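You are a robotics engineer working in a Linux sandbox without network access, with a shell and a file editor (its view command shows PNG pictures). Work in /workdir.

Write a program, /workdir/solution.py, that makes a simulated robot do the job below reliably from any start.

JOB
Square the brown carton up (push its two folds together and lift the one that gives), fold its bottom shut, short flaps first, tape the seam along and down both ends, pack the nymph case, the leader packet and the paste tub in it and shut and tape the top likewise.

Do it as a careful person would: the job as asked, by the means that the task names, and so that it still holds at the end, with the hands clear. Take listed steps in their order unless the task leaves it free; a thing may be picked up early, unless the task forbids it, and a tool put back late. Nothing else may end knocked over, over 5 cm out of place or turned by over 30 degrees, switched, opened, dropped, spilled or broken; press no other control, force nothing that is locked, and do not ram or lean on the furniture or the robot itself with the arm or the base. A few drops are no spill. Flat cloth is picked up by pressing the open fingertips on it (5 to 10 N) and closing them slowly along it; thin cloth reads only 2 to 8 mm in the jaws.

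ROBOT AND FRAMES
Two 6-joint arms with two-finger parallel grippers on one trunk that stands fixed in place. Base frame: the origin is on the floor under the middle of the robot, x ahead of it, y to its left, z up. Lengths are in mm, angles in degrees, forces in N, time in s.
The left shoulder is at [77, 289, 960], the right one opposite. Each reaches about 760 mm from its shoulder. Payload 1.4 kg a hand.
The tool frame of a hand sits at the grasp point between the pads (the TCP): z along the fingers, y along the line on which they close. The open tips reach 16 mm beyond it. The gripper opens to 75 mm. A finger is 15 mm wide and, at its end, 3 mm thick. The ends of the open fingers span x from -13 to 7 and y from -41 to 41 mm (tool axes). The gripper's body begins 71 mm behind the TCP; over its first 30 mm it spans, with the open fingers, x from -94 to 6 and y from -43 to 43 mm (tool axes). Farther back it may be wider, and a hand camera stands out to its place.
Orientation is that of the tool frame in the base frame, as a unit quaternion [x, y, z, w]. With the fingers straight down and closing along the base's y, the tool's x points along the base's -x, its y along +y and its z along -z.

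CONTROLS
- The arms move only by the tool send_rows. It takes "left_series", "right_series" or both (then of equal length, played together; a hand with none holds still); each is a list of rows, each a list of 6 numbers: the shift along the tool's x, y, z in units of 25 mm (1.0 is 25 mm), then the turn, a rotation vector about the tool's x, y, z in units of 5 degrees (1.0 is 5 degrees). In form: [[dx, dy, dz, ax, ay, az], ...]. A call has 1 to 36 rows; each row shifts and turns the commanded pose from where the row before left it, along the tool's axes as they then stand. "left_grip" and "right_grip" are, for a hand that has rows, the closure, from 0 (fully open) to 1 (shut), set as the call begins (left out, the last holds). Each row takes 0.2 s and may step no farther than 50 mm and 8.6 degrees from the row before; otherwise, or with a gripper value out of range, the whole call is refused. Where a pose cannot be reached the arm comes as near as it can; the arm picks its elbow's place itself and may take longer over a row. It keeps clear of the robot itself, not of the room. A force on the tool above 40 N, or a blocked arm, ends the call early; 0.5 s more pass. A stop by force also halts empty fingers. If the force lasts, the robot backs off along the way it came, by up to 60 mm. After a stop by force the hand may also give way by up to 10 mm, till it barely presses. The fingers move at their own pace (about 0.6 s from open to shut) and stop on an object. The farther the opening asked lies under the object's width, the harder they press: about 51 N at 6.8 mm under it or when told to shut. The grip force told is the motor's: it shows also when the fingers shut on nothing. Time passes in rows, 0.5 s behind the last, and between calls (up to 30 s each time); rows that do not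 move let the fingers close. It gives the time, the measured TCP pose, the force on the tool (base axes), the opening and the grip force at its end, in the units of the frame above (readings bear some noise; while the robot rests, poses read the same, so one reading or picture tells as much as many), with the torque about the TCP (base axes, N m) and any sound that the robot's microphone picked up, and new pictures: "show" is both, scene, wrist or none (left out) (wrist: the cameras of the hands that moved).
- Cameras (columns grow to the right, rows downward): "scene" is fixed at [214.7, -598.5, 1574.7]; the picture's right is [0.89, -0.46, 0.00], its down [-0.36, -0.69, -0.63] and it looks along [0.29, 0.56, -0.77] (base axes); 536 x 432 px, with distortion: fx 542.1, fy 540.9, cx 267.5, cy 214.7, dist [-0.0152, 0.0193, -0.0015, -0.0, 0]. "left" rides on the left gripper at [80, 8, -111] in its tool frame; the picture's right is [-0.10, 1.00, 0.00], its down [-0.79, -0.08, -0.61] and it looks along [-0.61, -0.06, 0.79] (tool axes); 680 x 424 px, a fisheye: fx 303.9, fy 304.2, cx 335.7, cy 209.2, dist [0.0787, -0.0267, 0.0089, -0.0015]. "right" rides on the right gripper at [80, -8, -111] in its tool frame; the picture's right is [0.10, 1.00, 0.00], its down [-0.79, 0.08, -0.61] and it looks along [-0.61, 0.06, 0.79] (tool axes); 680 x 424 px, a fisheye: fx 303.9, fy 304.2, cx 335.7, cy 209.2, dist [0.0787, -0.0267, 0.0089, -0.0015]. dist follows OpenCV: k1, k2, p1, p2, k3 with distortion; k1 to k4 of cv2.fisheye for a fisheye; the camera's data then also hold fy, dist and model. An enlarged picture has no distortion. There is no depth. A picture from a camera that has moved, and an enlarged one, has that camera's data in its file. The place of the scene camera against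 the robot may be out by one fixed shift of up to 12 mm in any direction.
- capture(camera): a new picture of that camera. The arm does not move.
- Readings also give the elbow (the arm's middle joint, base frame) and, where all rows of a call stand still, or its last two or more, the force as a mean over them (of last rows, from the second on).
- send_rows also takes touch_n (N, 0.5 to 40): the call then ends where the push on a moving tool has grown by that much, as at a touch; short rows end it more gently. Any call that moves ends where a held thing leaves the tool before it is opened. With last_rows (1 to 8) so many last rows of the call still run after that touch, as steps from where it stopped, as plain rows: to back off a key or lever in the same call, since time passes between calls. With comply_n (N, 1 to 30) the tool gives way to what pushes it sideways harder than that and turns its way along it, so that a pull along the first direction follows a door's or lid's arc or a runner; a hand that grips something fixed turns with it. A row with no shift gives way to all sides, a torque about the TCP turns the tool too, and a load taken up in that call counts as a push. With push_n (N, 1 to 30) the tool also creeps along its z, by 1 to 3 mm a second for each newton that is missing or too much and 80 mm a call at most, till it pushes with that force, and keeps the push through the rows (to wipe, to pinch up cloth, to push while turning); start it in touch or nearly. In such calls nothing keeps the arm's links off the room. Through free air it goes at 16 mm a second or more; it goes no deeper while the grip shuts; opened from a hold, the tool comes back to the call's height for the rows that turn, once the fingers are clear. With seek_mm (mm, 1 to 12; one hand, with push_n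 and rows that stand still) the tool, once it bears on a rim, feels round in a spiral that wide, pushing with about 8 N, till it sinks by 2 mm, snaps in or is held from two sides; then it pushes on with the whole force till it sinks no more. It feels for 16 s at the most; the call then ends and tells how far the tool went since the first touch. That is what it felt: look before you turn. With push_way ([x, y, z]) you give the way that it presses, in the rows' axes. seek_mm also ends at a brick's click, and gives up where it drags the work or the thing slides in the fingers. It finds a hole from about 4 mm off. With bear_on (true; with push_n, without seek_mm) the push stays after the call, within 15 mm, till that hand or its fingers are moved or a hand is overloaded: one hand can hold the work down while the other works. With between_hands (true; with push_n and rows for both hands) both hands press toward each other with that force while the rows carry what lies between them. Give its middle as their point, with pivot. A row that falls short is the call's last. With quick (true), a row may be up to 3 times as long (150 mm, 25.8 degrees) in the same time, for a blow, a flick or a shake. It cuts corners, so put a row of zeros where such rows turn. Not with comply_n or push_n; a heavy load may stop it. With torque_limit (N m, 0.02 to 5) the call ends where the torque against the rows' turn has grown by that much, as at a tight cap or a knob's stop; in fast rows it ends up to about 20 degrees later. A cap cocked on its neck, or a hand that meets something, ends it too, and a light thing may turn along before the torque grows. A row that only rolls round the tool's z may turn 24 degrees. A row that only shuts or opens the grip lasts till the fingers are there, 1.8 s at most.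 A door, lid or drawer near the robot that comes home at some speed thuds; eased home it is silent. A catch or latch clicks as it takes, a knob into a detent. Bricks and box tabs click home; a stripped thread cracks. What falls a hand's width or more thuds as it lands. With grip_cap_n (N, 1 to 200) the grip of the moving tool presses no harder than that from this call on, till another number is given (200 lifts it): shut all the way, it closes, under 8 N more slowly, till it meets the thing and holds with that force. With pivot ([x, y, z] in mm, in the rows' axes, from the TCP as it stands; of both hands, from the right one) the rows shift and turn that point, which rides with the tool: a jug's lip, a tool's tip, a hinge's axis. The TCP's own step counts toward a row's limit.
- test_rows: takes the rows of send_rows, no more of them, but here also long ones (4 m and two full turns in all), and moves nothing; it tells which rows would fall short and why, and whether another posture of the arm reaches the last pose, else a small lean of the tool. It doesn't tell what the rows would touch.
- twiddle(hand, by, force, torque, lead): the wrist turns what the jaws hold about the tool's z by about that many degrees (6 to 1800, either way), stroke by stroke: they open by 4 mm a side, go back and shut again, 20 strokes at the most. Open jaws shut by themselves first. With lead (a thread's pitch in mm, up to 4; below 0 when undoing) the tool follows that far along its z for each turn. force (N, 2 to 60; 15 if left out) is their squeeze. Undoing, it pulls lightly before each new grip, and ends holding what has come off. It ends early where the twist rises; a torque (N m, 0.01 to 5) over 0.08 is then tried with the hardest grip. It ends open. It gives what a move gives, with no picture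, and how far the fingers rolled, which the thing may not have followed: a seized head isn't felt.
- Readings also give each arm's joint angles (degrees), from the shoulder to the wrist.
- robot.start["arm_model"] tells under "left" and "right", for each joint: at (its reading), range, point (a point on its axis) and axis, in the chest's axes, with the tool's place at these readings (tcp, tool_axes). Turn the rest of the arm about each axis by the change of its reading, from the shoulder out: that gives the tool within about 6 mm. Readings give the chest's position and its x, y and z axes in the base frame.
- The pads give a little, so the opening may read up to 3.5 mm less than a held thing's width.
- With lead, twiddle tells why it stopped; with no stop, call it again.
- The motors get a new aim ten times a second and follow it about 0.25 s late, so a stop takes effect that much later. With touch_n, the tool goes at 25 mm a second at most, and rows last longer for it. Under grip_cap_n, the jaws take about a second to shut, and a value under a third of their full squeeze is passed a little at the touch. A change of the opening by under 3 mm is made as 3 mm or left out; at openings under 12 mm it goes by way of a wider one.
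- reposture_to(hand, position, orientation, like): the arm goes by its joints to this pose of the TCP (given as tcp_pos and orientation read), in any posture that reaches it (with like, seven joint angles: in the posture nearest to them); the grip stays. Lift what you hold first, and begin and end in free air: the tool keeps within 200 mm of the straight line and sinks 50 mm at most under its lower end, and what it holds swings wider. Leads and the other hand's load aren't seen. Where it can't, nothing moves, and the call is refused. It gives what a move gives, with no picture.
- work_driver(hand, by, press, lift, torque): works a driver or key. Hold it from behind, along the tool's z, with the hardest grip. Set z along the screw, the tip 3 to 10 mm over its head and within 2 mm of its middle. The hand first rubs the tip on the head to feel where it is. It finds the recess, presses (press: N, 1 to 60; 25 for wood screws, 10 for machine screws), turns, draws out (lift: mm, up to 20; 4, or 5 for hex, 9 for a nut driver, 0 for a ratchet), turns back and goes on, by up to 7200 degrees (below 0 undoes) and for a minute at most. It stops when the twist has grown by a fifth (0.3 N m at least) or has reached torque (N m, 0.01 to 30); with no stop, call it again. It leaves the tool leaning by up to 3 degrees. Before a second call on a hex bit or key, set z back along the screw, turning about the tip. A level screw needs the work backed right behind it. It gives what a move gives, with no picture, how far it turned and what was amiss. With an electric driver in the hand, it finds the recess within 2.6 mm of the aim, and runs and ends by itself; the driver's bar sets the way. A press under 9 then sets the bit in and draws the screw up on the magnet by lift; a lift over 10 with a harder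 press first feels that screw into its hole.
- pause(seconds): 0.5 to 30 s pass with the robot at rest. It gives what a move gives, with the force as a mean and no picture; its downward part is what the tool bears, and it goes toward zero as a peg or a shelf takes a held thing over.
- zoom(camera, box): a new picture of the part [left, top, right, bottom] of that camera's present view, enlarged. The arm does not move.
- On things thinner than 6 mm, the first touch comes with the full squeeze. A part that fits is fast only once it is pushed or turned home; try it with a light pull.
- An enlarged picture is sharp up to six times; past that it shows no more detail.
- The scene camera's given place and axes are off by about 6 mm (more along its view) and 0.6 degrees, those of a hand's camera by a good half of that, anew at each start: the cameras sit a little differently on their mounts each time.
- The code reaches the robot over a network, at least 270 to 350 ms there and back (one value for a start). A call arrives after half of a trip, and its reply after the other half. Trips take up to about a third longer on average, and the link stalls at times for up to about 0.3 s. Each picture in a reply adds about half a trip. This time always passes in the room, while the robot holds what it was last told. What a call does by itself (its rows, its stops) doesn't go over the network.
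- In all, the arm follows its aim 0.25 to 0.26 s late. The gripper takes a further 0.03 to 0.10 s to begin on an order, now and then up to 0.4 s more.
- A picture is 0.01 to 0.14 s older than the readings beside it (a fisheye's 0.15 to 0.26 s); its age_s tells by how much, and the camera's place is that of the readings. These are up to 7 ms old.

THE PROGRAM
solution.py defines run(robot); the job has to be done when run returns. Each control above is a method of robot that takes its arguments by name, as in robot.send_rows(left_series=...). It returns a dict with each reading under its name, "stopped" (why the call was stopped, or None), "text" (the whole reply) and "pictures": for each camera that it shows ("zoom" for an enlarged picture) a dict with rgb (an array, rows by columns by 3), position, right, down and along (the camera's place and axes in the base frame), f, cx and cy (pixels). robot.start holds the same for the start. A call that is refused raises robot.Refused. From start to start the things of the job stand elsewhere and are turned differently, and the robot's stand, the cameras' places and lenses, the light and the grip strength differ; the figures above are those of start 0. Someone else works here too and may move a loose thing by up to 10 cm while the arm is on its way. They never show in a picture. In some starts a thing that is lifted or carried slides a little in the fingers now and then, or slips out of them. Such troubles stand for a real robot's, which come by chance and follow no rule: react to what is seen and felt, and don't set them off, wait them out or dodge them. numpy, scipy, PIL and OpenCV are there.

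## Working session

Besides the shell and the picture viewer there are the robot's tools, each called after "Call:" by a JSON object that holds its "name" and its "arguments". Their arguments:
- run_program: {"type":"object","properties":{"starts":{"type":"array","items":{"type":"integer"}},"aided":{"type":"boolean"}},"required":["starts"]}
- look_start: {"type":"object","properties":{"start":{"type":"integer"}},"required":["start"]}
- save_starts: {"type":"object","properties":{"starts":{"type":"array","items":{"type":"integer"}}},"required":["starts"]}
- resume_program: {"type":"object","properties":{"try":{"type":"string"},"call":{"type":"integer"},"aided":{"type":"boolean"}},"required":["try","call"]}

Start 0 reads:
clock: 0.0
left_tcp_pos: [317.2, 104.2, 966.8]
left_orientation: [0.004, 1.0, -0.005, 0.001]
left_force: [-0.2, 0.2, 0.3]
left_moment: [-0.02, 0.03, 0.02]
left_gripper_width: 75.0
left_grip_force: 0.2
left_joint angles: [32.9, 18.8, 0.0, 85.5, 75.2, 89.5, 32.3]
left_elbow: [148.1, 242.9, 1210.1]
right_tcp_pos: [238.6, -485.1, 1010.3]
right_orientation: [0.005, 1.0, -0.004, -0.001]
right_force: [-0.5, -0.2, 1.0]
right_moment: [-0.02, -0.01, 0.0]
right_gripper_width: 75.0
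right_grip_force: 0.0
right_joint angles: [-39.6, 4.0, 0.0, 93.6, 82.3, 90.4, -39.0]
right_elbow: [90.0, -324.2, 1223.2]
chest position: [0.1, -0.0, 960.0]
chest axes: [[1.0, -0.0002, 0.0], [0.0002, 1.0, 0.0], [0.0, 0.0, 1.0]]
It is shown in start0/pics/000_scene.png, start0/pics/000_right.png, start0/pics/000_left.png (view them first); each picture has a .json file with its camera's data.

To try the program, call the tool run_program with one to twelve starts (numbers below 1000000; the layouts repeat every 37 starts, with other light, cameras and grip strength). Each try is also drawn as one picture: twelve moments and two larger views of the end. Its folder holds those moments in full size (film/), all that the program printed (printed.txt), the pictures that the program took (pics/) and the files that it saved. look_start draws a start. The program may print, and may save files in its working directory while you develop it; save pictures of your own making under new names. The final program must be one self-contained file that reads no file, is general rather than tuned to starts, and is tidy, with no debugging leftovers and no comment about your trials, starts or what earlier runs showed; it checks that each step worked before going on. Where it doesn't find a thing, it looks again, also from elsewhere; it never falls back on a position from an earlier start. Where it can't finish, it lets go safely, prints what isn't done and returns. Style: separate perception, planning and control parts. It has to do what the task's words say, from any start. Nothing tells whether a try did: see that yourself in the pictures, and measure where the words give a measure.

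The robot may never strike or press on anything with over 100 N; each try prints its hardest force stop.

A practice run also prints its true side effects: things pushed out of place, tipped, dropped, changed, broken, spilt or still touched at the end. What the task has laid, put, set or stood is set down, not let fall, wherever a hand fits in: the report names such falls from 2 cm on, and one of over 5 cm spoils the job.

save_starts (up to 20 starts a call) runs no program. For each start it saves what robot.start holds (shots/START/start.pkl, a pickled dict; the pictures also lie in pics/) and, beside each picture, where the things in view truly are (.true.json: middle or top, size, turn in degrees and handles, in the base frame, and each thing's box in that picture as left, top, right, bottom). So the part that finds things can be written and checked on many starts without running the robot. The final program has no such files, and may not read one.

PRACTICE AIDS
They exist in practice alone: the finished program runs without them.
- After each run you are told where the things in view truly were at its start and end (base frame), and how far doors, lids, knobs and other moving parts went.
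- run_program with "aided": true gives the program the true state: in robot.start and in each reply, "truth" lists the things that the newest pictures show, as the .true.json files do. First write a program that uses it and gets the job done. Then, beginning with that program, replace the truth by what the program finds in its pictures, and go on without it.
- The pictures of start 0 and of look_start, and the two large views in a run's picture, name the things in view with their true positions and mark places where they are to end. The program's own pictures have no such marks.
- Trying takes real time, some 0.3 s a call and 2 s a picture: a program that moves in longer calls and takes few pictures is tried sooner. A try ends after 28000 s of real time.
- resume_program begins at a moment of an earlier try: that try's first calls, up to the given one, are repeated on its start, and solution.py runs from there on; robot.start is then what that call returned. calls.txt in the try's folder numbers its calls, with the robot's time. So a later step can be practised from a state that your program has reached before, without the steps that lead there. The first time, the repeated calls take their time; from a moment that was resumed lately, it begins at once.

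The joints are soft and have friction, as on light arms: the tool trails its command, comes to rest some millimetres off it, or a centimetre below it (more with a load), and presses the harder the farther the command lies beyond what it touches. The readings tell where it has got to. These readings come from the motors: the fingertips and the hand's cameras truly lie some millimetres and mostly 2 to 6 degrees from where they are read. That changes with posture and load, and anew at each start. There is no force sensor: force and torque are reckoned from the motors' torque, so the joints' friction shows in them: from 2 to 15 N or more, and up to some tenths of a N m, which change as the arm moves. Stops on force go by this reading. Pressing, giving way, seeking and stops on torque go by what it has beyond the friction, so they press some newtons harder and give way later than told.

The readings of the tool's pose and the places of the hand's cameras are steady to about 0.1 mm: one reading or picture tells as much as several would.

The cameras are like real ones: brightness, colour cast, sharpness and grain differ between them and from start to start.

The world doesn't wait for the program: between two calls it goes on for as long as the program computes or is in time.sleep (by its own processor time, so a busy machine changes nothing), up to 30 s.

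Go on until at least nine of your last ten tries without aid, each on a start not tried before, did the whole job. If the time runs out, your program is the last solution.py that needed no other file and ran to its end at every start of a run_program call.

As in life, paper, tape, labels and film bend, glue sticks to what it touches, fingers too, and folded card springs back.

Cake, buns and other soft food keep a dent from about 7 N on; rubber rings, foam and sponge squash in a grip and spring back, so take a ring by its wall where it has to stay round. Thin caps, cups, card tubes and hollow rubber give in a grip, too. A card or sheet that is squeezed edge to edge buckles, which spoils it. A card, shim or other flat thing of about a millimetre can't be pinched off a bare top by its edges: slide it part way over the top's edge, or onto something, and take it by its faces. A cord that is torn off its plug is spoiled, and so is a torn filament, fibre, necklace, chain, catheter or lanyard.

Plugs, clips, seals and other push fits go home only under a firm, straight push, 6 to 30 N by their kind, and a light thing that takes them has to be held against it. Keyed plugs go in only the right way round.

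```bash
cd /workdir; ls -laR . | head -50; nproc; free -g; python3 -c "import sys, numpy, scipy, cv2, PIL; print(sys.version, numpy.__version__, scipy.__version__, cv2.__version__)"
```

```text
.:
total 16
drwxr-xr-x  4 agent agent 4096 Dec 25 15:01 .
drwxr-xr-x 22 root  root  4096 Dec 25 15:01 ..
drwxr-xr-x  2 agent agent 4096 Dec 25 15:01 pics
drwxr-xr-x  3 agent agent 4096 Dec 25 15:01 start0

./pics:
total 8
drwxr-xr-x 2 agent agent 4096 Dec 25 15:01 .
drwxr-xr-x 4 agent agent 4096 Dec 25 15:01 ..

./start0:
total 12
drwxr-xr-x 3 agent agent 4096 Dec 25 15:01 .
drwxr-xr-x 4 agent agent 4096 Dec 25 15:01 ..
drwxr-xr-x 2 agent agent 4096 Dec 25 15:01 pics

./start0/pics:
total 1200
drwxr-xr-x 2 agent agent   4096 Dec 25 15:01 .
drwxr-xr-x 3 agent agent   4096 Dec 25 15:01 ..
-rw-r--r-- 1 agent agent    274 Jan  1  1970 000_left.json
-rw-r--r-- 1 agent agent 396573 Jan  1  1970 000_left.png
-rw-r--r-- 1 agent agent    275 Jan  1  1970 000_right.json
-rw-r--r-- 1 agent agent 424444 Jan  1  1970 000_right.png
-rw-r--r-- 1 agent agent    272 Jan  1  1970 000_scene.json
-rw-r--r-- 1 agent agent 382769 Jan  1  1970 000_scene.png
2
               total        used        free      shared  buff/cache   available
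Mem:               3           0           3           0           0           3
Swap:              0           0           0
3.13.15 (main, Aug  5 2026, 12:25:43) [GCC 15.3.0] 2.3.5 1.16.1 4.12.0
```

View /workdir/start0/pics/000_scene.png

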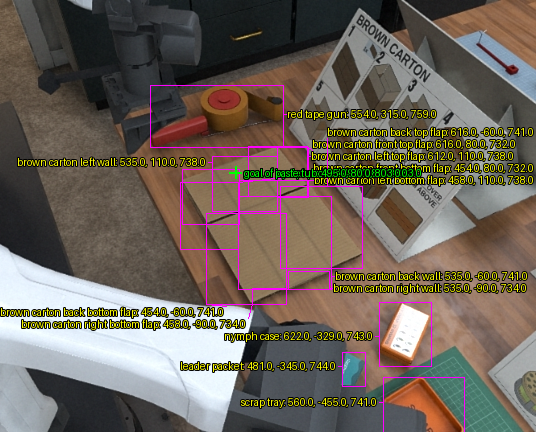

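View /workdir/start0/pics/000_right.png

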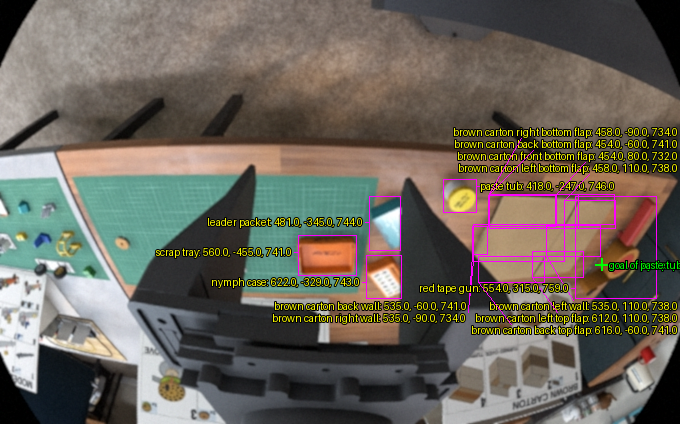

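View /workdir/start0/pics/000_left.png

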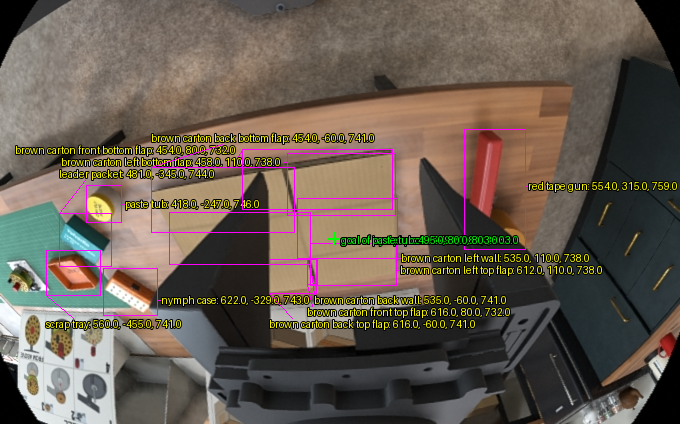

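Call:
{"name": "save_starts", "arguments": {"starts": [0,1,2,3,4,5,6,7,8,9,10,11,12,13,14,15,16,17,18,19]}}

```text
shots/0: start.pkl, pics/000_scene.true.json, pics/000_right.true.json, pics/000_left.true.json
shots/1: start.pkl, pics/000_scene.true.json, pics/000_right.true.json, pics/000_left.true.json
shots/2: start.pkl, pics/000_scene.true.json, pics/000_right.true.json, pics/000_left.true.json
shots/3: start.pkl, pics/000_scene.true.json, pics/000_right.true.json, pics/000_left.true.json
shots/4: start.pkl, pics/000_scene.true.json, pics/000_right.true.json, pics/000_left.true.json
shots/5: start.pkl, pics/000_scene.true.json, pics/000_right.true.json, pics/000_left.true.json
shots/6: start.pkl, pics/000_scene.true.json, pics/000_right.true.json, pics/000_left.true.json
shots/7: start.pkl, pics/000_scene.true.json, pics/000_right.true.json, pics/000_left.true.json
shots/8: start.pkl, pics/000_scene.true.json, pics/000_right.true.json, pics/000_left.true.json
shots/9: start.pkl, pics/000_scene.true.json, pics/000_right.true.json, pics/000_left.true.json
shots/10: start.pkl, pics/000_scene.true.json, pics/000_right.true.json, pics/000_left.true.json
shots/11: start.pkl, pics/000_scene.true.json, pics/000_right.true.json, pics/000_left.true.json
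shots/12: start.pkl, pics/000_scene.true.json, pics/000_right.true.json, pics/000_left.true.json
shots/13: start.pkl, pics/000_scene.true.json, pics/000_right.true.json, pics/000_left.true.json
shots/14: start.pkl, pics/000_scene.true.json, pics/000_right.true.json, pics/000_left.true.json
shots/15: start.pkl, pics/000_scene.true.json, pics/000_right.true.json, pics/000_left.true.json
shots/16: start.pkl, pics/000_scene.true.json, pics/000_right.true.json, pics/000_left.true.json
shots/17: start.pkl, pics/000_scene.true.json, pics/000_right.true.json, pics/000_left.true.json
shots/18: start.pkl, pics/000_scene.true.json, pics/000_right.true.json, pics/000_left.true.json
shots/19: start.pkl, pics/000_scene.true.json, pics/000_right.true.json, pics/000_left.true.json
```

```bash
cd /workdir; cat start0/pics/*.json; ls -R shots | head -40
```

```text
{"position": [236.3, 114.1, 1077.7], "right": [0.1054, 0.9944, -0.0092], "down": [0.7846, -0.0775, 0.6152], "along": [0.611, -0.0722, -0.7884], "f": 303.9, "cx": 335.7, "cy": 209.2, "fy": 304.2, "dist": [0.0787, -0.0267, 0.0089, -0.0015], "model": "fisheye", "age_s": 0.193}{"position": [158.4, -491.8, 1121.5], "right": [-0.0873, 0.9962, -0.0052], "down": [0.7886, 0.0723, 0.6106], "along": [0.6086, 0.0491, -0.7919], "f": 303.9, "cx": 335.7, "cy": 209.2, "fy": 304.2, "dist": [0.0787, -0.0267, 0.0089, -0.0015], "model": "fisheye", "age_s": 0.206}{"position": [214.7, -598.5, 1574.7], "right": [0.8878, -0.4603, 0.0], "down": [-0.3558, -0.6862, -0.6344], "along": [0.292, 0.5632, -0.773], "f": 542.1, "cx": 267.5, "cy": 214.7, "fy": 540.9, "dist": [-0.0152, 0.0193, -0.0015, -0.0, 0], "model": "radial", "age_s": 0.047}shots:
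0
1
10
11
12
13
14
15
16
17
18
19
2
3
4
5
6
7
8
9

shots/0:
pics
start.pkl

shots/0/pics:
000_left.json
000_left.png
000_left.true.json
000_right.json
000_right.png
000_right.true.json
000_scene.json
000_scene.png
000_scene.true.json

shots/1:
pics
start.pkl
```

Call:
{"name": "save_starts", "arguments": {"starts": [20,21,22,23,24,25,26,27,28,29,30,31,32,33,34,35,36]}}

```text
shots/20: start.pkl, pics/000_scene.true.json, pics/000_right.true.json, pics/000_left.true.json
shots/21: start.pkl, pics/000_scene.true.json, pics/000_right.true.json, pics/000_left.true.json
shots/22: start.pkl, pics/000_scene.true.json, pics/000_right.true.json, pics/000_left.true.json
shots/23: start.pkl, pics/000_scene.true.json, pics/000_right.true.json, pics/000_left.true.json
shots/24: start.pkl, pics/000_scene.true.json, pics/000_right.true.json, pics/000_left.true.json
shots/25: start.pkl, pics/000_scene.true.json, pics/000_right.true.json, pics/000_left.true.json
shots/26: start.pkl, pics/000_scene.true.json, pics/000_right.true.json, pics/000_left.true.json
shots/27: start.pkl, pics/000_scene.true.json, pics/000_right.true.json, pics/000_left.true.json
shots/28: start.pkl, pics/000_scene.true.json, pics/000_right.true.json, pics/000_left.true.json
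shots/29: start.pkl, pics/000_scene.true.json, pics/000_right.true.json, pics/000_left.true.json
shots/30: start.pkl, pics/000_scene.true.json, pics/000_right.true.json, pics/000_left.true.json
shots/31: start.pkl, pics/000_scene.true.json, pics/000_right.true.json, pics/000_left.true.json
shots/32: start.pkl, pics/000_scene.true.json, pics/000_right.true.json, pics/000_left.true.json
shots/33: start.pkl, pics/000_scene.true.json, pics/000_right.true.json, pics/000_left.true.json
shots/34: start.pkl, pics/000_scene.true.json, pics/000_right.true.json, pics/000_left.true.json
shots/35: start.pkl, pics/000_scene.true.json, pics/000_right.true.json, pics/000_left.true.json
shots/36: start.pkl, pics/000_scene.true.json, pics/000_right.true.json, pics/000_left.true.json
```

```bash
cd /workdir; cat shots/0/pics/000_scene.true.json; echo; python3 -c "
import pickle
s=pickle.load(open('shots/0/start.pkl','rb'))
for k,v in s.items():
    if k=='pictures':
        for c,p in v.items(): print(c,{a:(b.shape if a=='rgb' else b) for a,b in p.items()})
    else: print(k,':',v)
"
```

```text
{"time_s": 0.0, "things": [{"name": "nymph case", "centre": [622.0, -329.0, 743.0], "size": [96.0, 56.0, 26.0], "yaw": -147.0, "tilt": 0, "foot_top_z": [730.0, 756.0], "box": [379, 302, 431, 366]}, {"name": "brown carton inside", "top": [495.0, 80.0, 803.0], "size": [188.0, 128.0], "yaw": -90.0}, {"name": "leader packet", "centre": [481.0, -345.0, 744.0], "size": [80.0, 52.0, 28.0], "yaw": 33.0, "tilt": 0, "foot_top_z": [730.0, 758.0], "box": [342, 352, 365, 386]}, {"name": "paste tub", "centre": [418.0, -247.0, 746.0], "size": [45.0, 45.0, 32.0], "yaw": 153.0, "tilt": 0, "foot_top_z": [730.0, 762.0]}, {"name": "brown carton left bottom flap", "centre": [458.0, 110.0, 738.0], "handles": [[430.0,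 88.0, 739.0]], "moves": "turns", "axis": [0.0, -1.0, 0.03], "pivot": [493.0, 110.0, 738.0], "now": 0.0, "shut_open": [90.0, 0.0], "box": [182, 169, 239, 224]}, {"name": "brown carton front bottom flap", "centre": [454.0, 80.0, 732.0], "handles": [[426.0, 112.0, 732.0]], "moves": "turns", "axis": [0.0, 1.0, 0.0], "pivot": [489.0, 80.0, 732.0], "now": 0.0, "shut_open": [90.0, 0.0], "box": [180, 182, 238, 249]}, {"name": "brown carton back bottom flap", "centre": [454.0, -60.0, 741.0], "handles": [[426.0, -92.0, 741.0]], "moves": "turns", "axis": [0.0, -1.0, 0.0], "pivot": [489.0, -60.0, 741.0], "now": 0.0, "shut_open": [90.0, 0.0], "box": [206, 213, 286, 304]}, {"name": "brown carton left wall", "centre": [535.0, 110.0, 738.0], "moves": "turns", "axis": [-1.0, 0.0, 0.0], "pivot": [535.0, 40.0, 739.0], "now": 2.0, "shut_open": [90.0, 0.0], "box": [212, 156, 277, 211]}, {"name": "brown carton right bottom flap", "centre": [458.0, -90.0, 734.0], "handles": [[430.0, -68.0, 733.0]], "moves": "turns", "axis": [0.0, 1.0, -0.03], "pivot": [493.0, -90.0, 734.0], "now": -0.0, "shut_open": [90.0, 0.0], "box": [252, 288, 286, 304]}, {"name": "brown carton back wall", "centre": [535.0, -60.0, 741.0], "moves": "turns", "axis": [-1.0, 0.0, 0.0], "pivot": [535.0, -160.0, 739.0], "now": 178.0, "shut_open": [90.0, 0.0], "box": [238, 196, 331, 289]}, {"name": "brown carton left top flap", "centre": [612.0, 110.0, 738.0], "handles": [[640.0, 110.0, 738.0]], "moves": "turns", "axis": [0.0, 1.0, -0.03], "pivot": [577.0, 110.0, 738.0], "now": 0.0, "shut_open": [90.0, 0.0], "box": [248, 146, 307, 196]}, {"name": "brown carton right wall", "centre": [535.0, -90.0, 734.0], "moves": "turns", "axis": [-1.0, 0.0, 0.0], "pivot": [535.0, -20.0, 733.0], "now": 2.0, "shut_open": [90.0, 0.0], "box": [288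, 271, 329, 289]}, {"name": "brown carton front top flap", "centre": [616.0, 80.0, 732.0], "handles": [[644.0, 80.0, 732.0]], "moves": "turns", "axis": [0.0, -1.0, 0.0], "pivot": [581.0, 80.0, 732.0], "now": 0.0, "shut_open": [90.0, 0.0], "box": [277, 147, 308, 197]}, {"name": "red tape gun", "centre": [554.0, 315.0, 759.0], "size": [307.0, 125.0, 58.0], "yaw": 0.0, "tilt": 0, "foot_top_z": [730.0, 788.0], "handles": [[460.0, 298.0, 759.0]], "box": [150, 85, 283, 147]}, {"name": "brown carton back top flap", "centre": [616.0, -60.0, 741.0], "handles": [[644.0, -60.0, 741.0]], "moves": "turns", "axis": [0.0, 1.0, 0.0], "pivot": [581.0, -60.0, 741.0], "now": 0.0, "shut_open": [90.0, 0.0], "box": [280, 186, 362, 268]}, {"name": "scrap tray", "centre": [560.0, -455.0, 741.0], "size": [100.0, 80.0, 22.0], "yaw": -87.0, "tilt": 0, "foot_top_z": [730.0, 752.0], "box": [383, 377, 464, 433]}]}
stopped : None
text : clock: 0.0
left_tcp_pos: [317.2, 104.2, 966.8]
left_orientation: [0.004, 1.0, -0.005, 0.001]
left_force: [-0.2, 0.2, 0.3]
left_moment: [-0.02, 0.03, 0.02]
left_gripper_width: 75.0
left_grip_force: 0.2
left_joint angles: [32.9, 18.8, 0.0, 85.5, 75.2, 89.5, 32.3]
left_elbow: [148.1, 242.9, 1210.1]
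right_tcp_pos: [238.6, -485.1, 1010.3]
right_orientation: [0.005, 1.0, -0.004, -0.001]
right_force: [-0.5, -0.2, 1.0]
right_moment: [-0.02, -0.01, 0.0]
right_gripper_width: 75.0
right_grip_force: 0.0
right_joint angles: [-39.6, 4.0, 0.0, 93.6, 82.3, 90.4, -39.0]
right_elbow: [90.0, -324.2, 1223.2]
chest position: [0.1, -0.0, 960.0]
chest axes: [[1.0, -0.0002, 0.0], [0.0002, 1.0, 0.0], [0.0, 0.0, 1.0]]
clock : 0.0
left_tcp_pos : [317.2, 104.2, 966.8]
left_orientation : [0.004, 1.0, -0.005, 0.001]
left_force : [-0.2, 0.2, 0.3]
left_moment : [-0.02, 0.03, 0.02]
left_gripper_width : 75.0
left_grip_force : 0.2
left_joint angles : [32.9, 18.8, 0.0, 85.5, 75.2, 89.5, 32.3]
left_elbow : [148.1, 242.9, 1210.1]
right_tcp_pos : [238.6, -485.1, 1010.3]
right_orientation : [0.005, 1.0, -0.004, -0.001]
right_force : [-0.5, -0.2, 1.0]
right_moment : [-0.02, -0.01, 0.0]
right_gripper_width : 75.0
right_grip_force : 0.0
right_joint angles : [-39.6, 4.0, 0.0, 93.6, 82.3, 90.4, -39.0]
right_elbow : [90.0, -324.2, 1223.2]
chest position : [0.1, -0.0, 960.0]
chest axes : [[1.0, -0.0002, 0.0], [0.0002, 1.0, 0.0], [0.0, 0.0, 1.0]]
scene {'position': array([ 214.7, -598.5, 1574.7]), 'right': array([ 0.8878, -0.4603,  0.    ]), 'down': array([-0.3558, -0.6862, -0.6344]), 'along': array([ 0.292 ,  0.5632, -0.773 ]), 'f': 542.1, 'cx': 267.5, 'cy': 214.7, 'fy': 540.9, 'dist': array([-0.0152,  0.0193, -0.0015, -0.    ,  0.    ]), 'model': 'radial', 'age_s': 0.047, 'rgb': (432, 536, 3)}
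right {'position': array([ 158.4, -491.8, 1121.5]), 'right': array([-0.0873,  0.9962, -0.0052]), 'down': array([0.7886, 0.0723, 0.6106]), 'along': array([ 0.6086,  0.0491, -0.7919]), 'f': 303.9, 'cx': 335.7, 'cy': 209.2, 'fy': 304.2, 'dist': array([ 0.0787, -0.0267,  0.0089, -0.0015]), 'model': 'fisheye', 'age_s': 0.206, 'rgb': (424, 680, 3)}
left {'position': array([ 236.3,  114.1, 1077.7]), 'right': array([ 0.1054,  0.9944, -0.0092]), 'down': array([ 0.7846, -0.0775,  0.6152]), 'along': array([ 0.611 , -0.0722, -0.7884]), 'f': 303.9, 'cx': 335.7, 'cy': 209.2, 'fy': 304.2, 'dist': array([ 0.0787, -0.0267,  0.0089, -0.0015]), 'model': 'fisheye', 'age_s': 0.193, 'rgb': (424, 680, 3)}
arm_model : {'left': {'at': [32.87, 18.84, 0.0, 85.52, 75.19, 89.54, 32.34], 'range': [[-148.0, 173.0], [-88.0, 118.0], [0.0, 0.0], [2.0, 175.0], [-88.0, 88.0], [2.0, 178.0], [-118.0, 118.0]], 'point': [[60.0, 300.0, -40.9], [76.8, 289.1, 0.0], [76.8, 289.1, 0.0], [148.4, 242.9, 249.9], [360.2, 106.0, 247.2], [393.9, 84.2, 173.6], [360.8, 105.3, 137.9]], 'axis': [[0.0, 0.0, -1.0], [0.5427, 0.8399, 0.0], [0.0, 0.0, 0.0], [0.5427, 0.8399, 0.0], [0.5427, 0.8399, 0.0], [0.8399, -0.5427, 0.008], [-0.0024, 0.0111, 0.9999]], 'slides': [False, False, False, False, False, False, False], 'tcp': [317.2, 104.2, 6.8], 'tool_axes': [[-1.0, 0.0093, -0.0025], [0.0093, 0.9999, -0.011], [0.0024, -0.0111, -0.9999]]}, 'right': {'at': [-39.59, 3.99, 0.0, 93.59, 82.25, 90.37, -38.95], 'range': [[-148.0, 173.0], [-88.0, 118.0], [0.0, 0.0], [2.0, 175.0], [-88.0, 88.0], [2.0, 178.0], [-118.0, 118.0]], 'point': [[60.0, -300.0, -40.9], [75.4, -312.7, 0.0], [75.4, -312.7, 0.0], [89.6, -324.4, 263.4], [282.8, -484.2, 290.5], [313.4, -509.6, 216.6], [282.9, -484.6, 181.2]], 'axis': [[0.0, 0.0, 1.0], [0.6373, 0.7706, 0.0],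 [0.0, 0.0, 0.0], [0.6373, 0.7706, 0.0], [0.6373, 0.7706, 0.0], [-0.7706, 0.6373, -0.0028], [-0.002, -0.0068, -1.0]], 'slides': [False, False, False, False, False, False, False], 'tcp': [238.7, -485.0, 50.3], 'tool_axes': [[-0.9999, 0.0111, 0.0019], [0.0111, 0.9999, -0.0069], [-0.002, -0.0068, -1.0]]}}
```

View /workdir/shots/0/pics/000_scene.png

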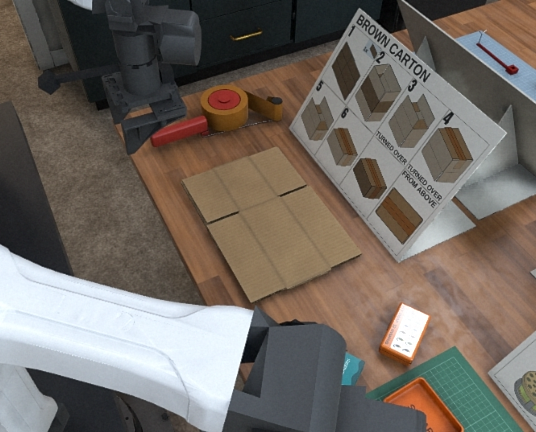

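```bash
cd /workdir; mkdir -p view; cat > montage.py <<'E'
import sys, cv2, numpy as np
def montage(files, out, cols=4, scale=1.0, labels=None):
    ims=[]
    for i,f in enumerate(files):
        im=cv2.imread(f) if isinstance(f,str) else f
        im=cv2.resize(im,None,fx=scale,fy=scale,interpolation=cv2.INTER_AREA if scale<1 else cv2.INTER_CUBIC)
        if labels: cv2.putText(im,str(labels[i]),(3,16),cv2.FONT_HERSHEY_SIMPLEX,0.55,(0,255,255),2)
        ims.append(im)
    h=max(i.shape[0] for i in ims); w=max(i.shape[1] for i in ims)
    rows=(len(ims)+cols-1)//cols
    M=np.zeros((rows*h,cols*w,3),np.uint8)
    for i,im in enumerate(ims):
        M[(i//cols)*h:(i//cols)*h+im.shape[0],(i%cols)*w:(i%cols)*w+im.shape[1]]=im
    cv2.imwrite(out,M)
if __name__=='__main__':
    out=sys.argv[1]; cols=int(sys.argv[2]); sc=float(sys.argv[3]); fs=sys.argv[4:]
    montage(fs,out,cols,sc,[f.split('/')[-1][:-4] for f in fs])
E
python3 -c "
from montage import *
montage([f'shots/{i}/pics/000_scene.png' for i in range(12)],'view/m0.png',4,0.9,list(range(12)))
"
cat > tab.py <<'E'
import json,glob,pickle
for i in range(37):
    T={}
    for c in ['scene','left','right']:
        for t in json.load(open(f'shots/{i}/pics/000_{c}.true.json'))['things']: T[t['name']]=t
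    s=pickle.load(open(f'shots/{i}/start.pkl','rb'))
    def f(n):
        t=T.get(n)
        if not t: return n+':-'
        return f"{n.split()[-1]} {[int(v) for v in t.get('centre',t.get('top'))]} {[int(v) for v in t['size']]} y{int(t['yaw'])}"
    print(i, ' | '.join(f(n) for n in ['brown carton inside','red tape gun','nymph case','leader packet','paste tub']), [n for n in T if 'carton' not in n and n not in ['red tape gun','nymph case','leader packet','paste tub','scrap tray']])
E
python3 tab.py
```

```text
0 inside [495, 80, 803] [188, 128] y-90 | gun [554, 315, 759] [307, 125, 58] y0 | case [622, -329, 743] [96, 56, 26] y-147 | packet [481, -345, 744] [80, 52, 28] y33 | tub [418, -247, 746] [45, 45, 32] y153 []
1 inside [462, 210, 803] [188, 128] y-94 | red tape gun:- | case [491, -242, 743] [96, 56, 26] y-171 | packet [419, -133, 744] [80, 52, 28] y-95 | tub [541, -152, 746] [45, 45, 32] y124 ['spool nut', 'reel spool', 'reel frame']
2 inside [395, 130, 803] [188, 128] y-90 | red tape gun:- | case [590, -235, 743] [96, 56, 26] y-94 | packet [450, -216, 744] [80, 52, 28] y-98 | tub [334, -270, 746] [45, 45, 32] y-135 ['spool nut', 'reel spool', 'reel frame']
3 inside [333, 317, 803] [188, 128] y-79 | gun [422, 532, 759] [307, 125, 58] y2 | case [582, -89, 743] [96, 56, 26] y87 | packet [324, -5, 744] [80, 52, 28] y12 | tub [255, -86, 746] [45, 45, 32] y-126 []
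4 inside [345, 180, 803] [188, 128] y-90 | red tape gun:- | case [525, -198, 743] [96, 56, 26] y-67 | packet [388, -249, 744] [80, 52, 28] y-156 | tub [273, -220, 746] [45, 45, 32] y48 []
5 inside [427, 104, 803] [188, 128] y-76 | red tape gun:- | case [674, -245, 743] [96, 56, 26] y-110 | packet [564, -214, 744] [80, 52, 28] y142 | tub [338, -233, 746] [45, 45, 32] y150 ['spool nut', 'reel spool', 'reel frame']
6 inside [457, 275, 803] [188, 128] y-121 | red tape gun:- | case [537, -120, 743] [96, 56, 26] y-77 | packet [392, -150, 744] [80, 52, 28] y-120 | tub [579, 73, 746] [45, 45, 32] y-80 ['spool nut', 'reel spool', 'reel frame']
7 inside [303, 231, 803] [188, 128] y-102 | gun [376, 464, 759] [307, 125, 58] y4 | case [559, -158, 743] [96, 56, 26] y158 | packet [422, -140, 744] [80, 52, 28] y-155 | tub [310, -161, 746] [45, 45, 32] y-160 ['spool nut', 'reel spool', 'reel frame']
8 inside [447, 267, 803] [188, 128] y-93 | red tape gun:- | case [421, -62, 743] [96, 56, 26] y90 | packet [382, -199, 744] [80, 52, 28] y-83 | tub [514, -43, 746] [45, 45, 32] y-161 ['spool nut', 'reel spool']
9 inside [371, 173, 803] [188, 128] y-85 | red tape gun:- | case [596, -183, 743] [96, 56, 26] y109 | packet [492, -209, 744] [80, 52, 28] y-32 | tub [303, -208, 746] [45, 45, 32] y107 ['spool nut', 'reel spool', 'reel frame']
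10 inside [395, 180, 803] [188, 128] y-90 | gun [454, 415, 759] [307, 125, 58] y0 | case [603, -208, 743] [96, 56, 26] y153 | packet [381, -120, 744] [80, 52, 28] y108 | tub [294, -128, 746] [45, 45, 32] y-130 []
11 inside [351, 290, 803] [188, 128] y-80 | red tape gun:- | case [524, 7, 743] [96, 56, 26] y94 | packet [388, -159, 744] [80, 52, 28] y59 | tub [369, -15, 746] [45, 45, 32] y108 ['spool nut', 'reel spool', 'reel frame']
12 inside [368, 181, 803] [188, 128] y-79 | gun [506, 401, 759] [307, 125, 58] y0 | case [347, -264, 743] [96, 56, 26] y180 | packet [440, -130, 744] [80, 52, 28] y142 | tub [287, -144, 746] [45, 45, 32] y120 []
13 inside [380, 174, 803] [188, 128] y-113 | gun [557, 429, 759] [307, 125, 58] y-3 | case [320, -122, 743] [96, 56, 26] y40 | packet [552, -203, 744] [80, 52, 28] y116 | tub [322, -240, 746] [45, 45, 32] y146 []
14 inside [388, 108, 803] [188, 128] y-83 | gun [467, 383, 759] [307, 125, 58] y-11 | case [611, -216, 743] [96, 56, 26] y90 | packet [507, -206, 744] [80, 52, 28] y-164 | tub [393, -212, 746] [45, 45, 32] y-110 []
15 inside [453, 248, 803] [188, 128] y-100 | red tape gun:- | case [559, -139, 743] [96, 56, 26] y-163 | packet [442, -168, 744] [80, 52, 28] y12 | tub [422, -41, 746] [45, 45, 32] y-67 ['spool nut', 'reel spool', 'reel frame']
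16 inside [395, 180, 803] [188, 128] y-90 | red tape gun:- | case [541, -203, 743] [96, 56, 26] y88 | packet [449, -127, 744] [80, 52, 28] y157 | tub [350, -242, 746] [45, 45, 32] y60 ['spool nut']
17 inside [428, 38, 803] [188, 128] y87 | red tape gun:- | case [508, -248, 743] [96, 56, 26] y-73 | packet [371, -201, 744] [80, 52, 28] y71 | tub [310, -293, 746] [45, 45, 32] y-174 []
18 inside [340, 103, 803] [188, 128] y-86 | gun [536, 331, 759] [307, 125, 58] y4 | case [532, -246, 743] [96, 56, 26] y-132 | packet [309, -317, 744] [80, 52, 28] y-77 | tub [360, -214, 746] [45, 45, 32] y132 []
19 inside [495, 130, 803] [188, 128] y-90 | gun [554, 365, 759] [307, 125, 58] y0 | case [444, -172, 743] [96, 56, 26] y-100 | packet [559, -257, 744] [80, 52, 28] y84 | tub [560, -153, 746] [45, 45, 32] y114 []
20 inside [395, 180, 803] [188, 128] y-90 | red tape gun:- | case [571, -183, 743] [96, 56, 26] y-118 | packet [448, -245, 744] [80, 52, 28] y-86 | tub [355, -228, 746] [45, 45, 32] y38 ['spool nut', 'reel spool', 'reel frame']
21 inside [392, 271, 803] [188, 128] y-80 | red tape gun:- | case [686, -155, 743] [96, 56, 26] y-20 | packet [506, -136, 744] [80, 52, 28] y-39 | tub [448, 11, 746] [45, 45, 32] y132 ['spool nut', 'reel spool']
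22 inside [405, 308, 803] [188, 128] y-105 | red tape gun:- | case [711, -124, 743] [96, 56, 26] y111 | packet [546, -87, 744] [80, 52, 28] y-126 | tub [410, -60, 746] [45, 45, 32] y59 ['spool nut', 'reel spool', 'reel frame']
23 inside [331, 244, 803] [188, 128] y-100 | red tape gun:- | case [349, -96, 743] [96, 56, 26] y-26 | packet [498, -118, 744] [80, 52, 28] y-70 | tub [239, -94, 746] [45, 45, 32] y105 []
24 inside [445, 230, 803] [188, 128] y-90 | red tape gun:- | case [506, -148, 743] [96, 56, 26] y86 | packet [334, -43, 744] [80, 52, 28] y86 | tub [403, -85, 746] [45, 45, 32] y93 ['spool nut', 'reel spool', 'reel frame']
25 inside [390, 149, 803] [188, 128] y-99 | red tape gun:- | case [605, -185, 743] [96, 56, 26] y170 | packet [456, -186, 744] [80, 52, 28] y73 | tub [334, -205, 746] [45, 45, 32] y-86 ['spool nut', 'reel spool', 'reel frame']
26 inside [377, 110, 803] [188, 128] y-83 | red tape gun:- | case [660, -217, 743] [96, 56, 26] y66 | packet [418, -204, 744] [80, 52, 28] y77 | tub [337, -246, 746] [45, 45, 32] y31 ['spool nut']
27 inside [353, 74, 803] [188, 128] y-84 | gun [423, 398, 759] [307, 125, 58] y-2 | case [601, -276, 743] [96, 56, 26] y-4 | packet [323, -280, 744] [80, 52, 28] y175 | tub [276, -178, 746] [45, 45, 32] y169 []
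28 inside [367, 273, 803] [188, 128] y-98 | red tape gun:- | case [614, -108, 743] [96, 56, 26] y177 | packet [477, -77, 744] [80, 52, 28] y-111 | tub [321, -198, 746] [45, 45, 32] y85 ['spool nut', 'reel spool', 'reel frame']
29 inside [420, 136, 803] [188, 128] y-110 | red tape gun:- | case [619, -238, 743] [96, 56, 26] y62 | packet [348, -236, 744] [80, 52, 28] y14 | tub [327, -136, 746] [45, 45, 32] y88 []
30 inside [369, 234, 803] [188, 128] y-102 | red tape gun:- | case [622, -141, 743] [96, 56, 26] y160 | packet [410, -138, 744] [80, 52, 28] y-64 | tub [302, -34, 746] [45, 45, 32] y-75 ['spool nut', 'reel spool', 'reel frame']
31 inside [432, 229, 803] [188, 128] y-97 | red tape gun:- | case [737, -190, 743] [96, 56, 26] y-146 | packet [566, -130, 744] [80, 52, 28] y-159 | tub [610, -4, 746] [45, 45, 32] y34 ['spool nut', 'reel spool']
32 inside [388, 268, 803] [188, 128] y-105 | red tape gun:- | case [661, -189, 743] [96, 56, 26] y-12 | packet [516, -173, 744] [80, 52, 28] y-162 | tub [396, -75, 746] [45, 45, 32] y-129 ['spool nut', 'reel spool', 'reel frame']
33 inside [507, 258, 803] [188, 128] y-99 | red tape gun:- | case [676, -117, 743] [96, 56, 26] y23 | packet [494, -115, 744] [80, 52, 28] y-86 | tub [417, -92, 746] [45, 45, 32] y114 ['spool nut', 'reel spool', 'reel frame']
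34 inside [477, 252, 803] [188, 128] y-88 | red tape gun:- | case [733, -157, 743] [96, 56, 26] y-100 | packet [545, -88, 744] [80, 52, 28] y62 | tub [456, -47, 746] [45, 45, 32] y-73 ['spool nut', 'reel spool', 'reel frame']
35 inside [417, 195, 803] [188, 128] y-78 | red tape gun:- | case [584, -111, 743] [96, 56, 26] y-35 | packet [456, -172, 744] [80, 52, 28] y-152 | tub [592, -225, 746] [45, 45, 32] y-179 ['spool nut']
36 inside [440, 249, 803] [188, 128] y-85 | red tape gun:- | case [711, -206, 743] [96, 56, 26] y-44 | packet [480, -164, 744] [80, 52, 28] y118 | tub [412, -42, 746] [45, 45, 32] y-14 ['spool nut', 'reel spool', 'reel frame']
```

View /workdir/view/m0.png

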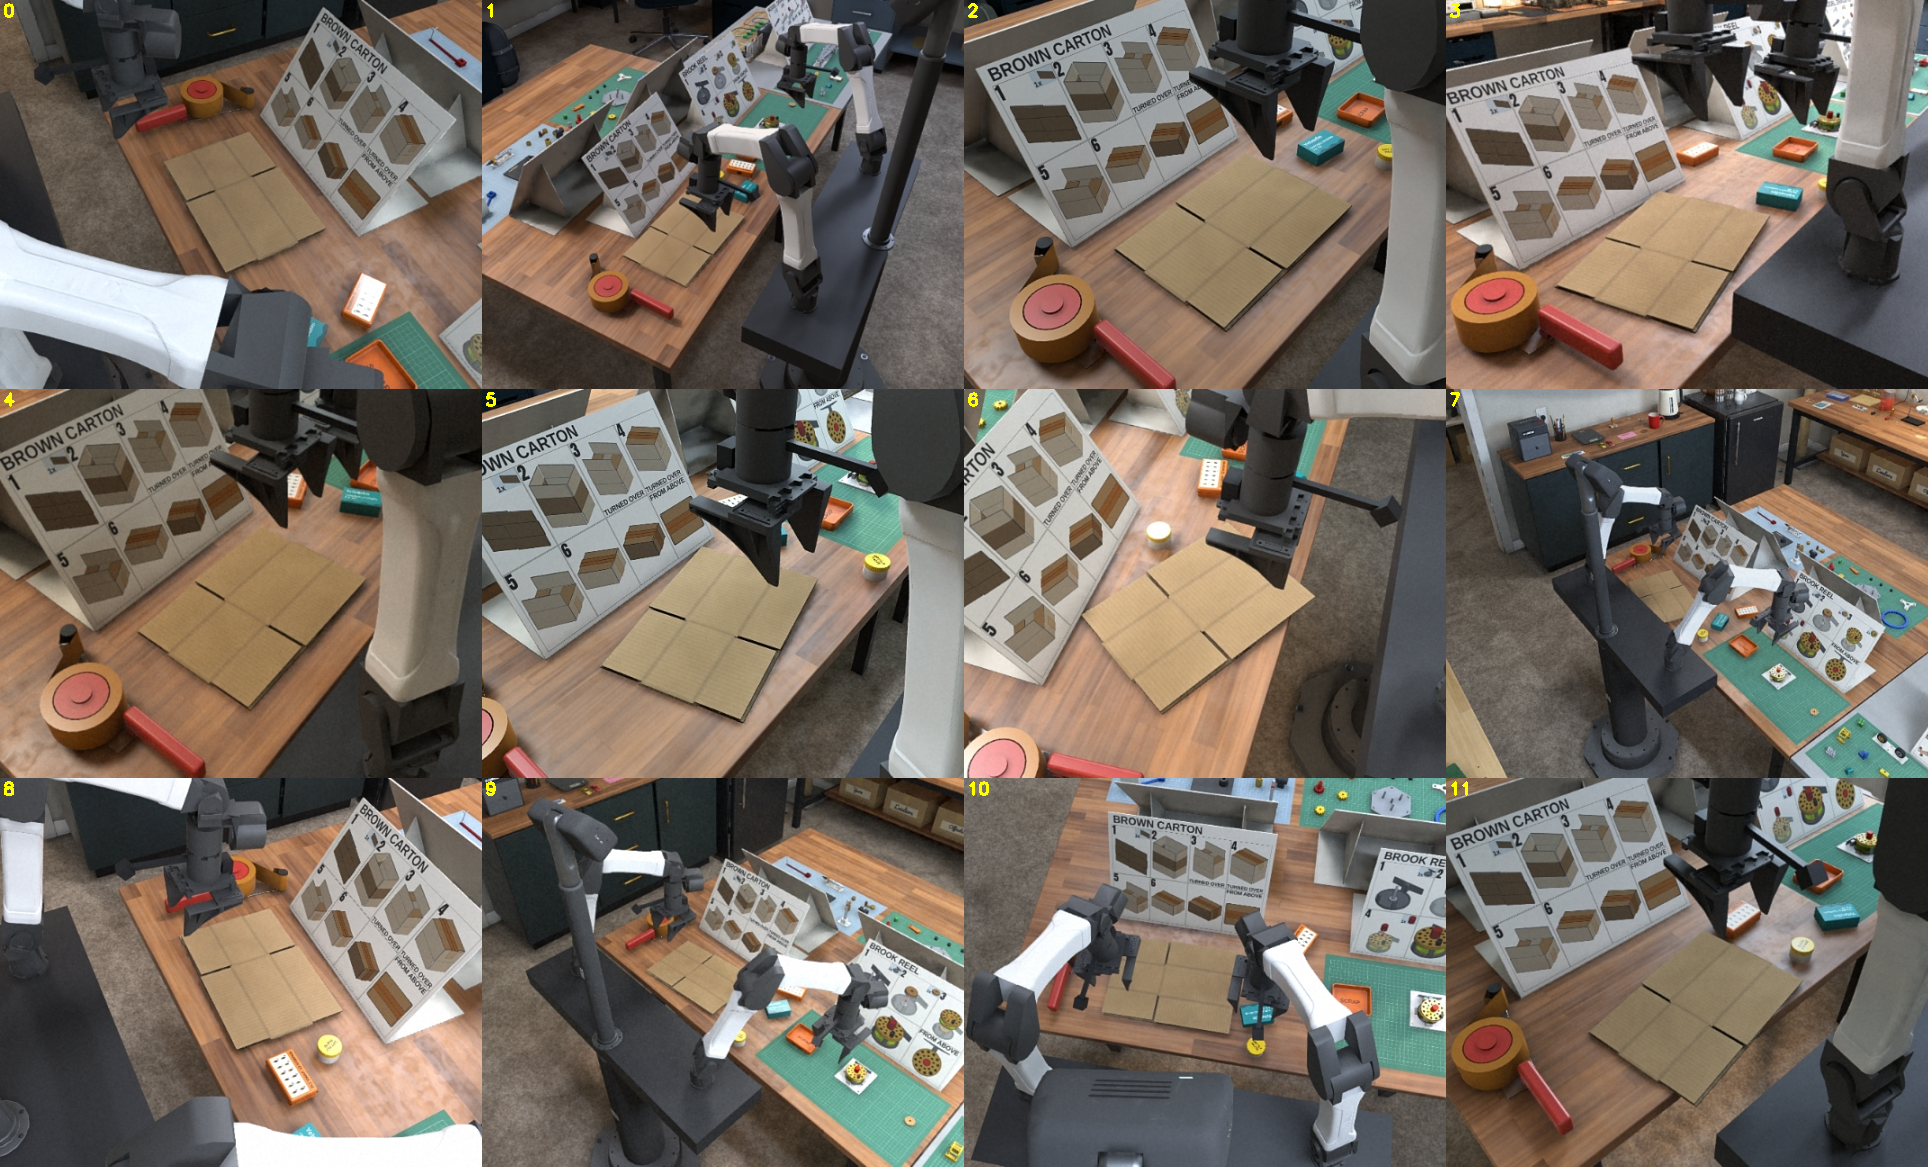

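```bash
cd /workdir; python3 -c "
from montage import *
montage([f'shots/{i}/pics/000_scene.png' for i in range(12,37)],'view/m1.png',5,0.72,list(range(12,37)))
"
cat > tab2.py <<'E'
import json,glob,pickle,numpy as np
for i in range(37):
    T={}
    for c in ['scene','left','right']:
        for t in json.load(open(f'shots/{i}/pics/000_{c}.true.json'))['things']: T[t['name']]=t
    s=pickle.load(open(f'shots/{i}/start.pkl','rb'))
    print(i, s['left_tcp_pos'], s['right_tcp_pos'], s['chest position'], np.round(s['pictures']['scene']['position']), s['pictures']['scene']['f'], s['pictures']['scene']['rgb'].shape, s['pictures']['left']['rgb'].shape, s['pictures']['left']['f'], s['pictures']['left'].get('model'), T.get('scrap tray',{}).get('centre'))
E
python3 tab2.py
```

```text
0 [317.2, 104.2, 966.8] [238.6, -485.1, 1010.3] [0.1, -0.0, 960.0] [ 215. -598. 1575.] 542.1 (432, 536, 3) (424, 680, 3) 303.9 fisheye [560.0, -455.0, 741.0]
1 [335.8, 211.1, 941.6] [355.6, -487.4, 942.4] [-0.0, -0.1, 959.9] [-121. 1081. 1890.] 568.8 (432, 536, 3) (424, 680, 3) 303.9 fisheye [510.0, -355.0, 741.0]
2 [306.5, 136.4, 1015.6] [257.6, -466.5, 972.6] [-0.1, 0.2, 960.3] [  60.  543. 1324.] 568.8 (432, 536, 3) (424, 680, 3) 303.9 fisheye [460.0, -405.0, 741.0]
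3 [281.8, 279.8, 1014.0] [271.5, 2.6, 942.8] [0.1, -0.1, 960.1] [ -76.  826. 1213.] 568.8 (432, 536, 3) (424, 680, 3) 303.9 fisheye [410.0, -255.0, 741.0]
4 [306.8, 131.9, 994.6] [322.9, -91.7, 942.2] [0.2, 0.1, 959.8] [  41.  588. 1372.] 568.8 (432, 536, 3) (424, 680, 3) 303.9 fisheye [410.0, -355.0, 741.0]
5 [313.1, 121.7, 984.0] [320.1, -537.2, 942.3] [-0.0, -0.0, 960.1] [  87.  520. 1313.] 568.8 (432, 536, 3) (424, 680, 3) 303.9 fisheye [510.0, -355.0, 741.0]
6 [318.2, 236.2, 966.8] [379.6, -439.7, 937.0] [0.2, -0.1, 959.8] [ 276.  662. 1462.] 564.5 (432, 536, 3) (424, 680, 3) 303.9 fisheye [510.0, -255.0, 741.0]
7 [377.1, 258.0, 941.9] [371.2, -456.1, 940.5] [0.0, 0.0, 960.0] [ -652. -1344.  2292.] 568.8 (432, 536, 3) (424, 680, 3) 303.9 fisheye [410.0, -305.0, 741.0]
8 [331.9, 217.1, 941.7] [295.5, -400.8, 969.7] [-0.1, -0.0, 960.0] [ 133. -433. 1599.] 568.8 (432, 536, 3) (424, 680, 3) 303.9 fisheye None
9 [298.9, 148.3, 980.9] [334.7, -514.4, 943.1] [0.1, -0.1, 960.0] [-464. -914. 2057.] 568.8 (432, 536, 3) (424, 680, 3) 303.9 fisheye [460.0, -355.0, 741.0]
10 [328.2, 220.6, 941.8] [317.4, -105.6, 942.3] [0.0, -0.0, 959.9] [ -49.  -72. 1996.] 568.8 (432, 536, 3) (424, 680, 3) 303.9 fisheye [460.0, -355.0, 741.0]
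11 [303.5, 255.9, 1013.8] [394.8, -405.5, 938.5] [0.1, 0.0, 960.1] [ -33.  653. 1432.] 568.8 (432, 536, 3) (424, 680, 3) 303.9 fisheye [510.0, -255.0, 741.0]
12 [285.0, 173.4, 1022.5] [321.9, -89.5, 942.5] [0.0, -0.1, 960.0] [ 127.  513. 1478.] 568.8 (432, 536, 3) (424, 680, 3) 303.9 fisheye [460.0, -355.0, 741.0]
13 [350.5, 183.2, 942.0] [264.8, -59.4, 966.5] [0.0, -0.1, 959.9] [ -44.  880. 1562.] 568.8 (432, 536, 3) (424, 680, 3) 303.9 fisheye None
14 [369.5, 144.4, 942.3] [382.6, -202.6, 942.5] [0.0, 0.1, 960.1] [ 147.  652. 1294.] 568.8 (432, 536, 3) (424, 680, 3) 303.9 fisheye [460.0, -405.0, 741.0]
15 [324.0, 226.7, 1004.2] [370.6, -457.3, 939.0] [0.1, 0.1, 960.0] [ 201. -537. 1599.] 401.0 (432, 536, 3) (424, 680, 3) 303.9 fisheye [510.0, -305.0, 741.0]
16 [353.0, 177.5, 942.1] [276.7, -443.1, 982.2] [-0.1, -0.1, 959.9] [ 208.  565. 1454.] 568.8 (432, 536, 3) (424, 680, 3) 303.9 fisheye None
17 [263.3, 71.1, 1010.7] [309.8, -245.8, 1022.9] [0.1, 0.2, 959.8] [ 189.  540. 1474.] 542.0 (432, 536, 3) (424, 680, 3) 303.9 fisheye [460.0, -405.0, 741.0]
18 [322.4, 95.3, 941.9] [302.5, -141.2, 983.6] [0.1, 0.1, 959.9] [-151.  949. 1964.] 568.8 (432, 536, 3) (424, 680, 3) 303.9 fisheye [460.0, -455.0, 741.0]
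19 [355.3, 176.9, 942.0] [263.3, -458.9, 1002.3] [0.1, -0.2, 960.0] [ 337.  541. 1430.] 568.8 (432, 536, 3) (424, 680, 3) 303.9 fisheye [560.0, -405.0, 741.0]
20 [305.6, 139.3, 1010.7] [344.7, -507.9, 943.4] [0.2, -0.1, 960.1] [ 185.  499. 1511.] 457.4 (432, 536, 3) (424, 680, 3) 303.9 fisheye [460.0, -355.0, 741.0]
21 [334.6, 212.7, 992.4] [291.2, -407.4, 968.8] [-0.1, -0.2, 960.0] [ -45.  794. 1685.] 568.8 (432, 536, 3) (424, 680, 3) 303.9 fisheye None
22 [361.2, 290.7, 941.7] [382.7, -428.3, 936.5] [-0.0, -0.3, 960.0] [ 118. -493. 1604.] 431.2 (432, 536, 3) (424, 680, 3) 303.9 fisheye None
23 [279.1, 280.0, 1004.3] [329.1, -63.2, 942.1] [0.1, 0.0, 959.8] [ -75.  657. 1328.] 568.8 (432, 536, 3) (424, 680, 3) 303.9 fisheye [410.0, -305.0, 741.0]
24 [321.1, 231.0, 941.9] [372.0, -453.6, 940.5] [0.1, 0.1, 959.8] [ -51.  780. 1679.] 568.8 (432, 536, 3) (424, 680, 3) 303.9 fisheye [510.0, -305.0, 741.0]
25 [303.9, 138.9, 999.8] [338.2, -512.2, 942.3] [0.1, 0.1, 960.0] [-567. 1444. 1992.] 568.8 (432, 536, 3) (424, 680, 3) 303.9 fisheye [460.0, -355.0, 741.0]
26 [320.0, 103.0, 984.9] [363.8, -154.7, 942.5] [-0.1, -0.0, 960.0] [ 122.  466. 1544.] 568.8 (432, 536, 3) (424, 680, 3) 303.9 fisheye [460.0, -355.0, 741.0]
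27 [319.3, 98.9, 942.2] [299.7, -147.9, 1019.2] [-0.0, -0.2, 960.0] [ 175. -752. 1320.] 548.5 (432, 536, 3) (424, 680, 3) 303.9 fisheye None
28 [329.3, 217.7, 977.4] [379.4, -439.6, 941.2] [0.0, -0.0, 960.1] [ -80.  930. 1537.] 568.8 (432, 536, 3) (424, 680, 3) 303.9 fisheye [460.0, -305.0, 741.0]
29 [309.1, 130.7, 1006.6] [301.4, -143.0, 1013.8] [0.1, 0.3, 959.9] [ 235.  545. 1488.] 568.8 (432, 536, 3) (424, 680, 3) 303.9 fisheye [460.0, -405.0, 741.0]
30 [303.3, 256.1, 971.8] [377.9, -452.6, 943.4] [-0.1, -0.1, 959.9] [ 226.  631. 1440.] 432.6 (432, 536, 3) (424, 680, 3) 303.9 fisheye [460.0, -305.0, 741.0]
31 [371.0, 224.4, 941.9] [367.0, -470.9, 941.7] [-0.0, 0.0, 959.8] [  68.  942. 1500.] 568.8 (432, 536, 3) (424, 680, 3) 303.9 fisheye None
32 [317.8, 237.5, 986.2] [375.4, -456.4, 940.5] [0.1, -0.1, 959.9] [-184. -639. 1823.] 568.8 (432, 536, 3) (424, 680, 3) 303.9 fisheye [460.0, -305.0, 741.0]
33 [326.3, 225.4, 982.4] [372.0, -462.1, 942.0] [0.2, -0.0, 960.1] [ 126.  842. 1684.] 568.8 (432, 536, 3) (424, 680, 3) 303.9 fisheye [560.0, -305.0, 741.0]
34 [335.1, 212.9, 941.8] [372.7, -461.2, 941.6] [0.1, 0.0, 959.9] [-392. 1344. 2247.] 568.8 (432, 536, 3) (424, 680, 3) 303.9 fisheye None
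35 [327.2, 224.5, 969.4] [278.4, -434.0, 976.0] [0.1, -0.2, 960.1] [-276.  872. 2007.] 568.8 (432, 536, 3) (424, 680, 3) 303.9 fisheye None
36 [352.0, 179.1, 943.0] [363.2, -477.6, 943.0] [0.1, 0.0, 959.9] [ 194. -537. 1600.] 406.5 (432, 536, 3) (424, 680, 3) 303.9 fisheye None
```

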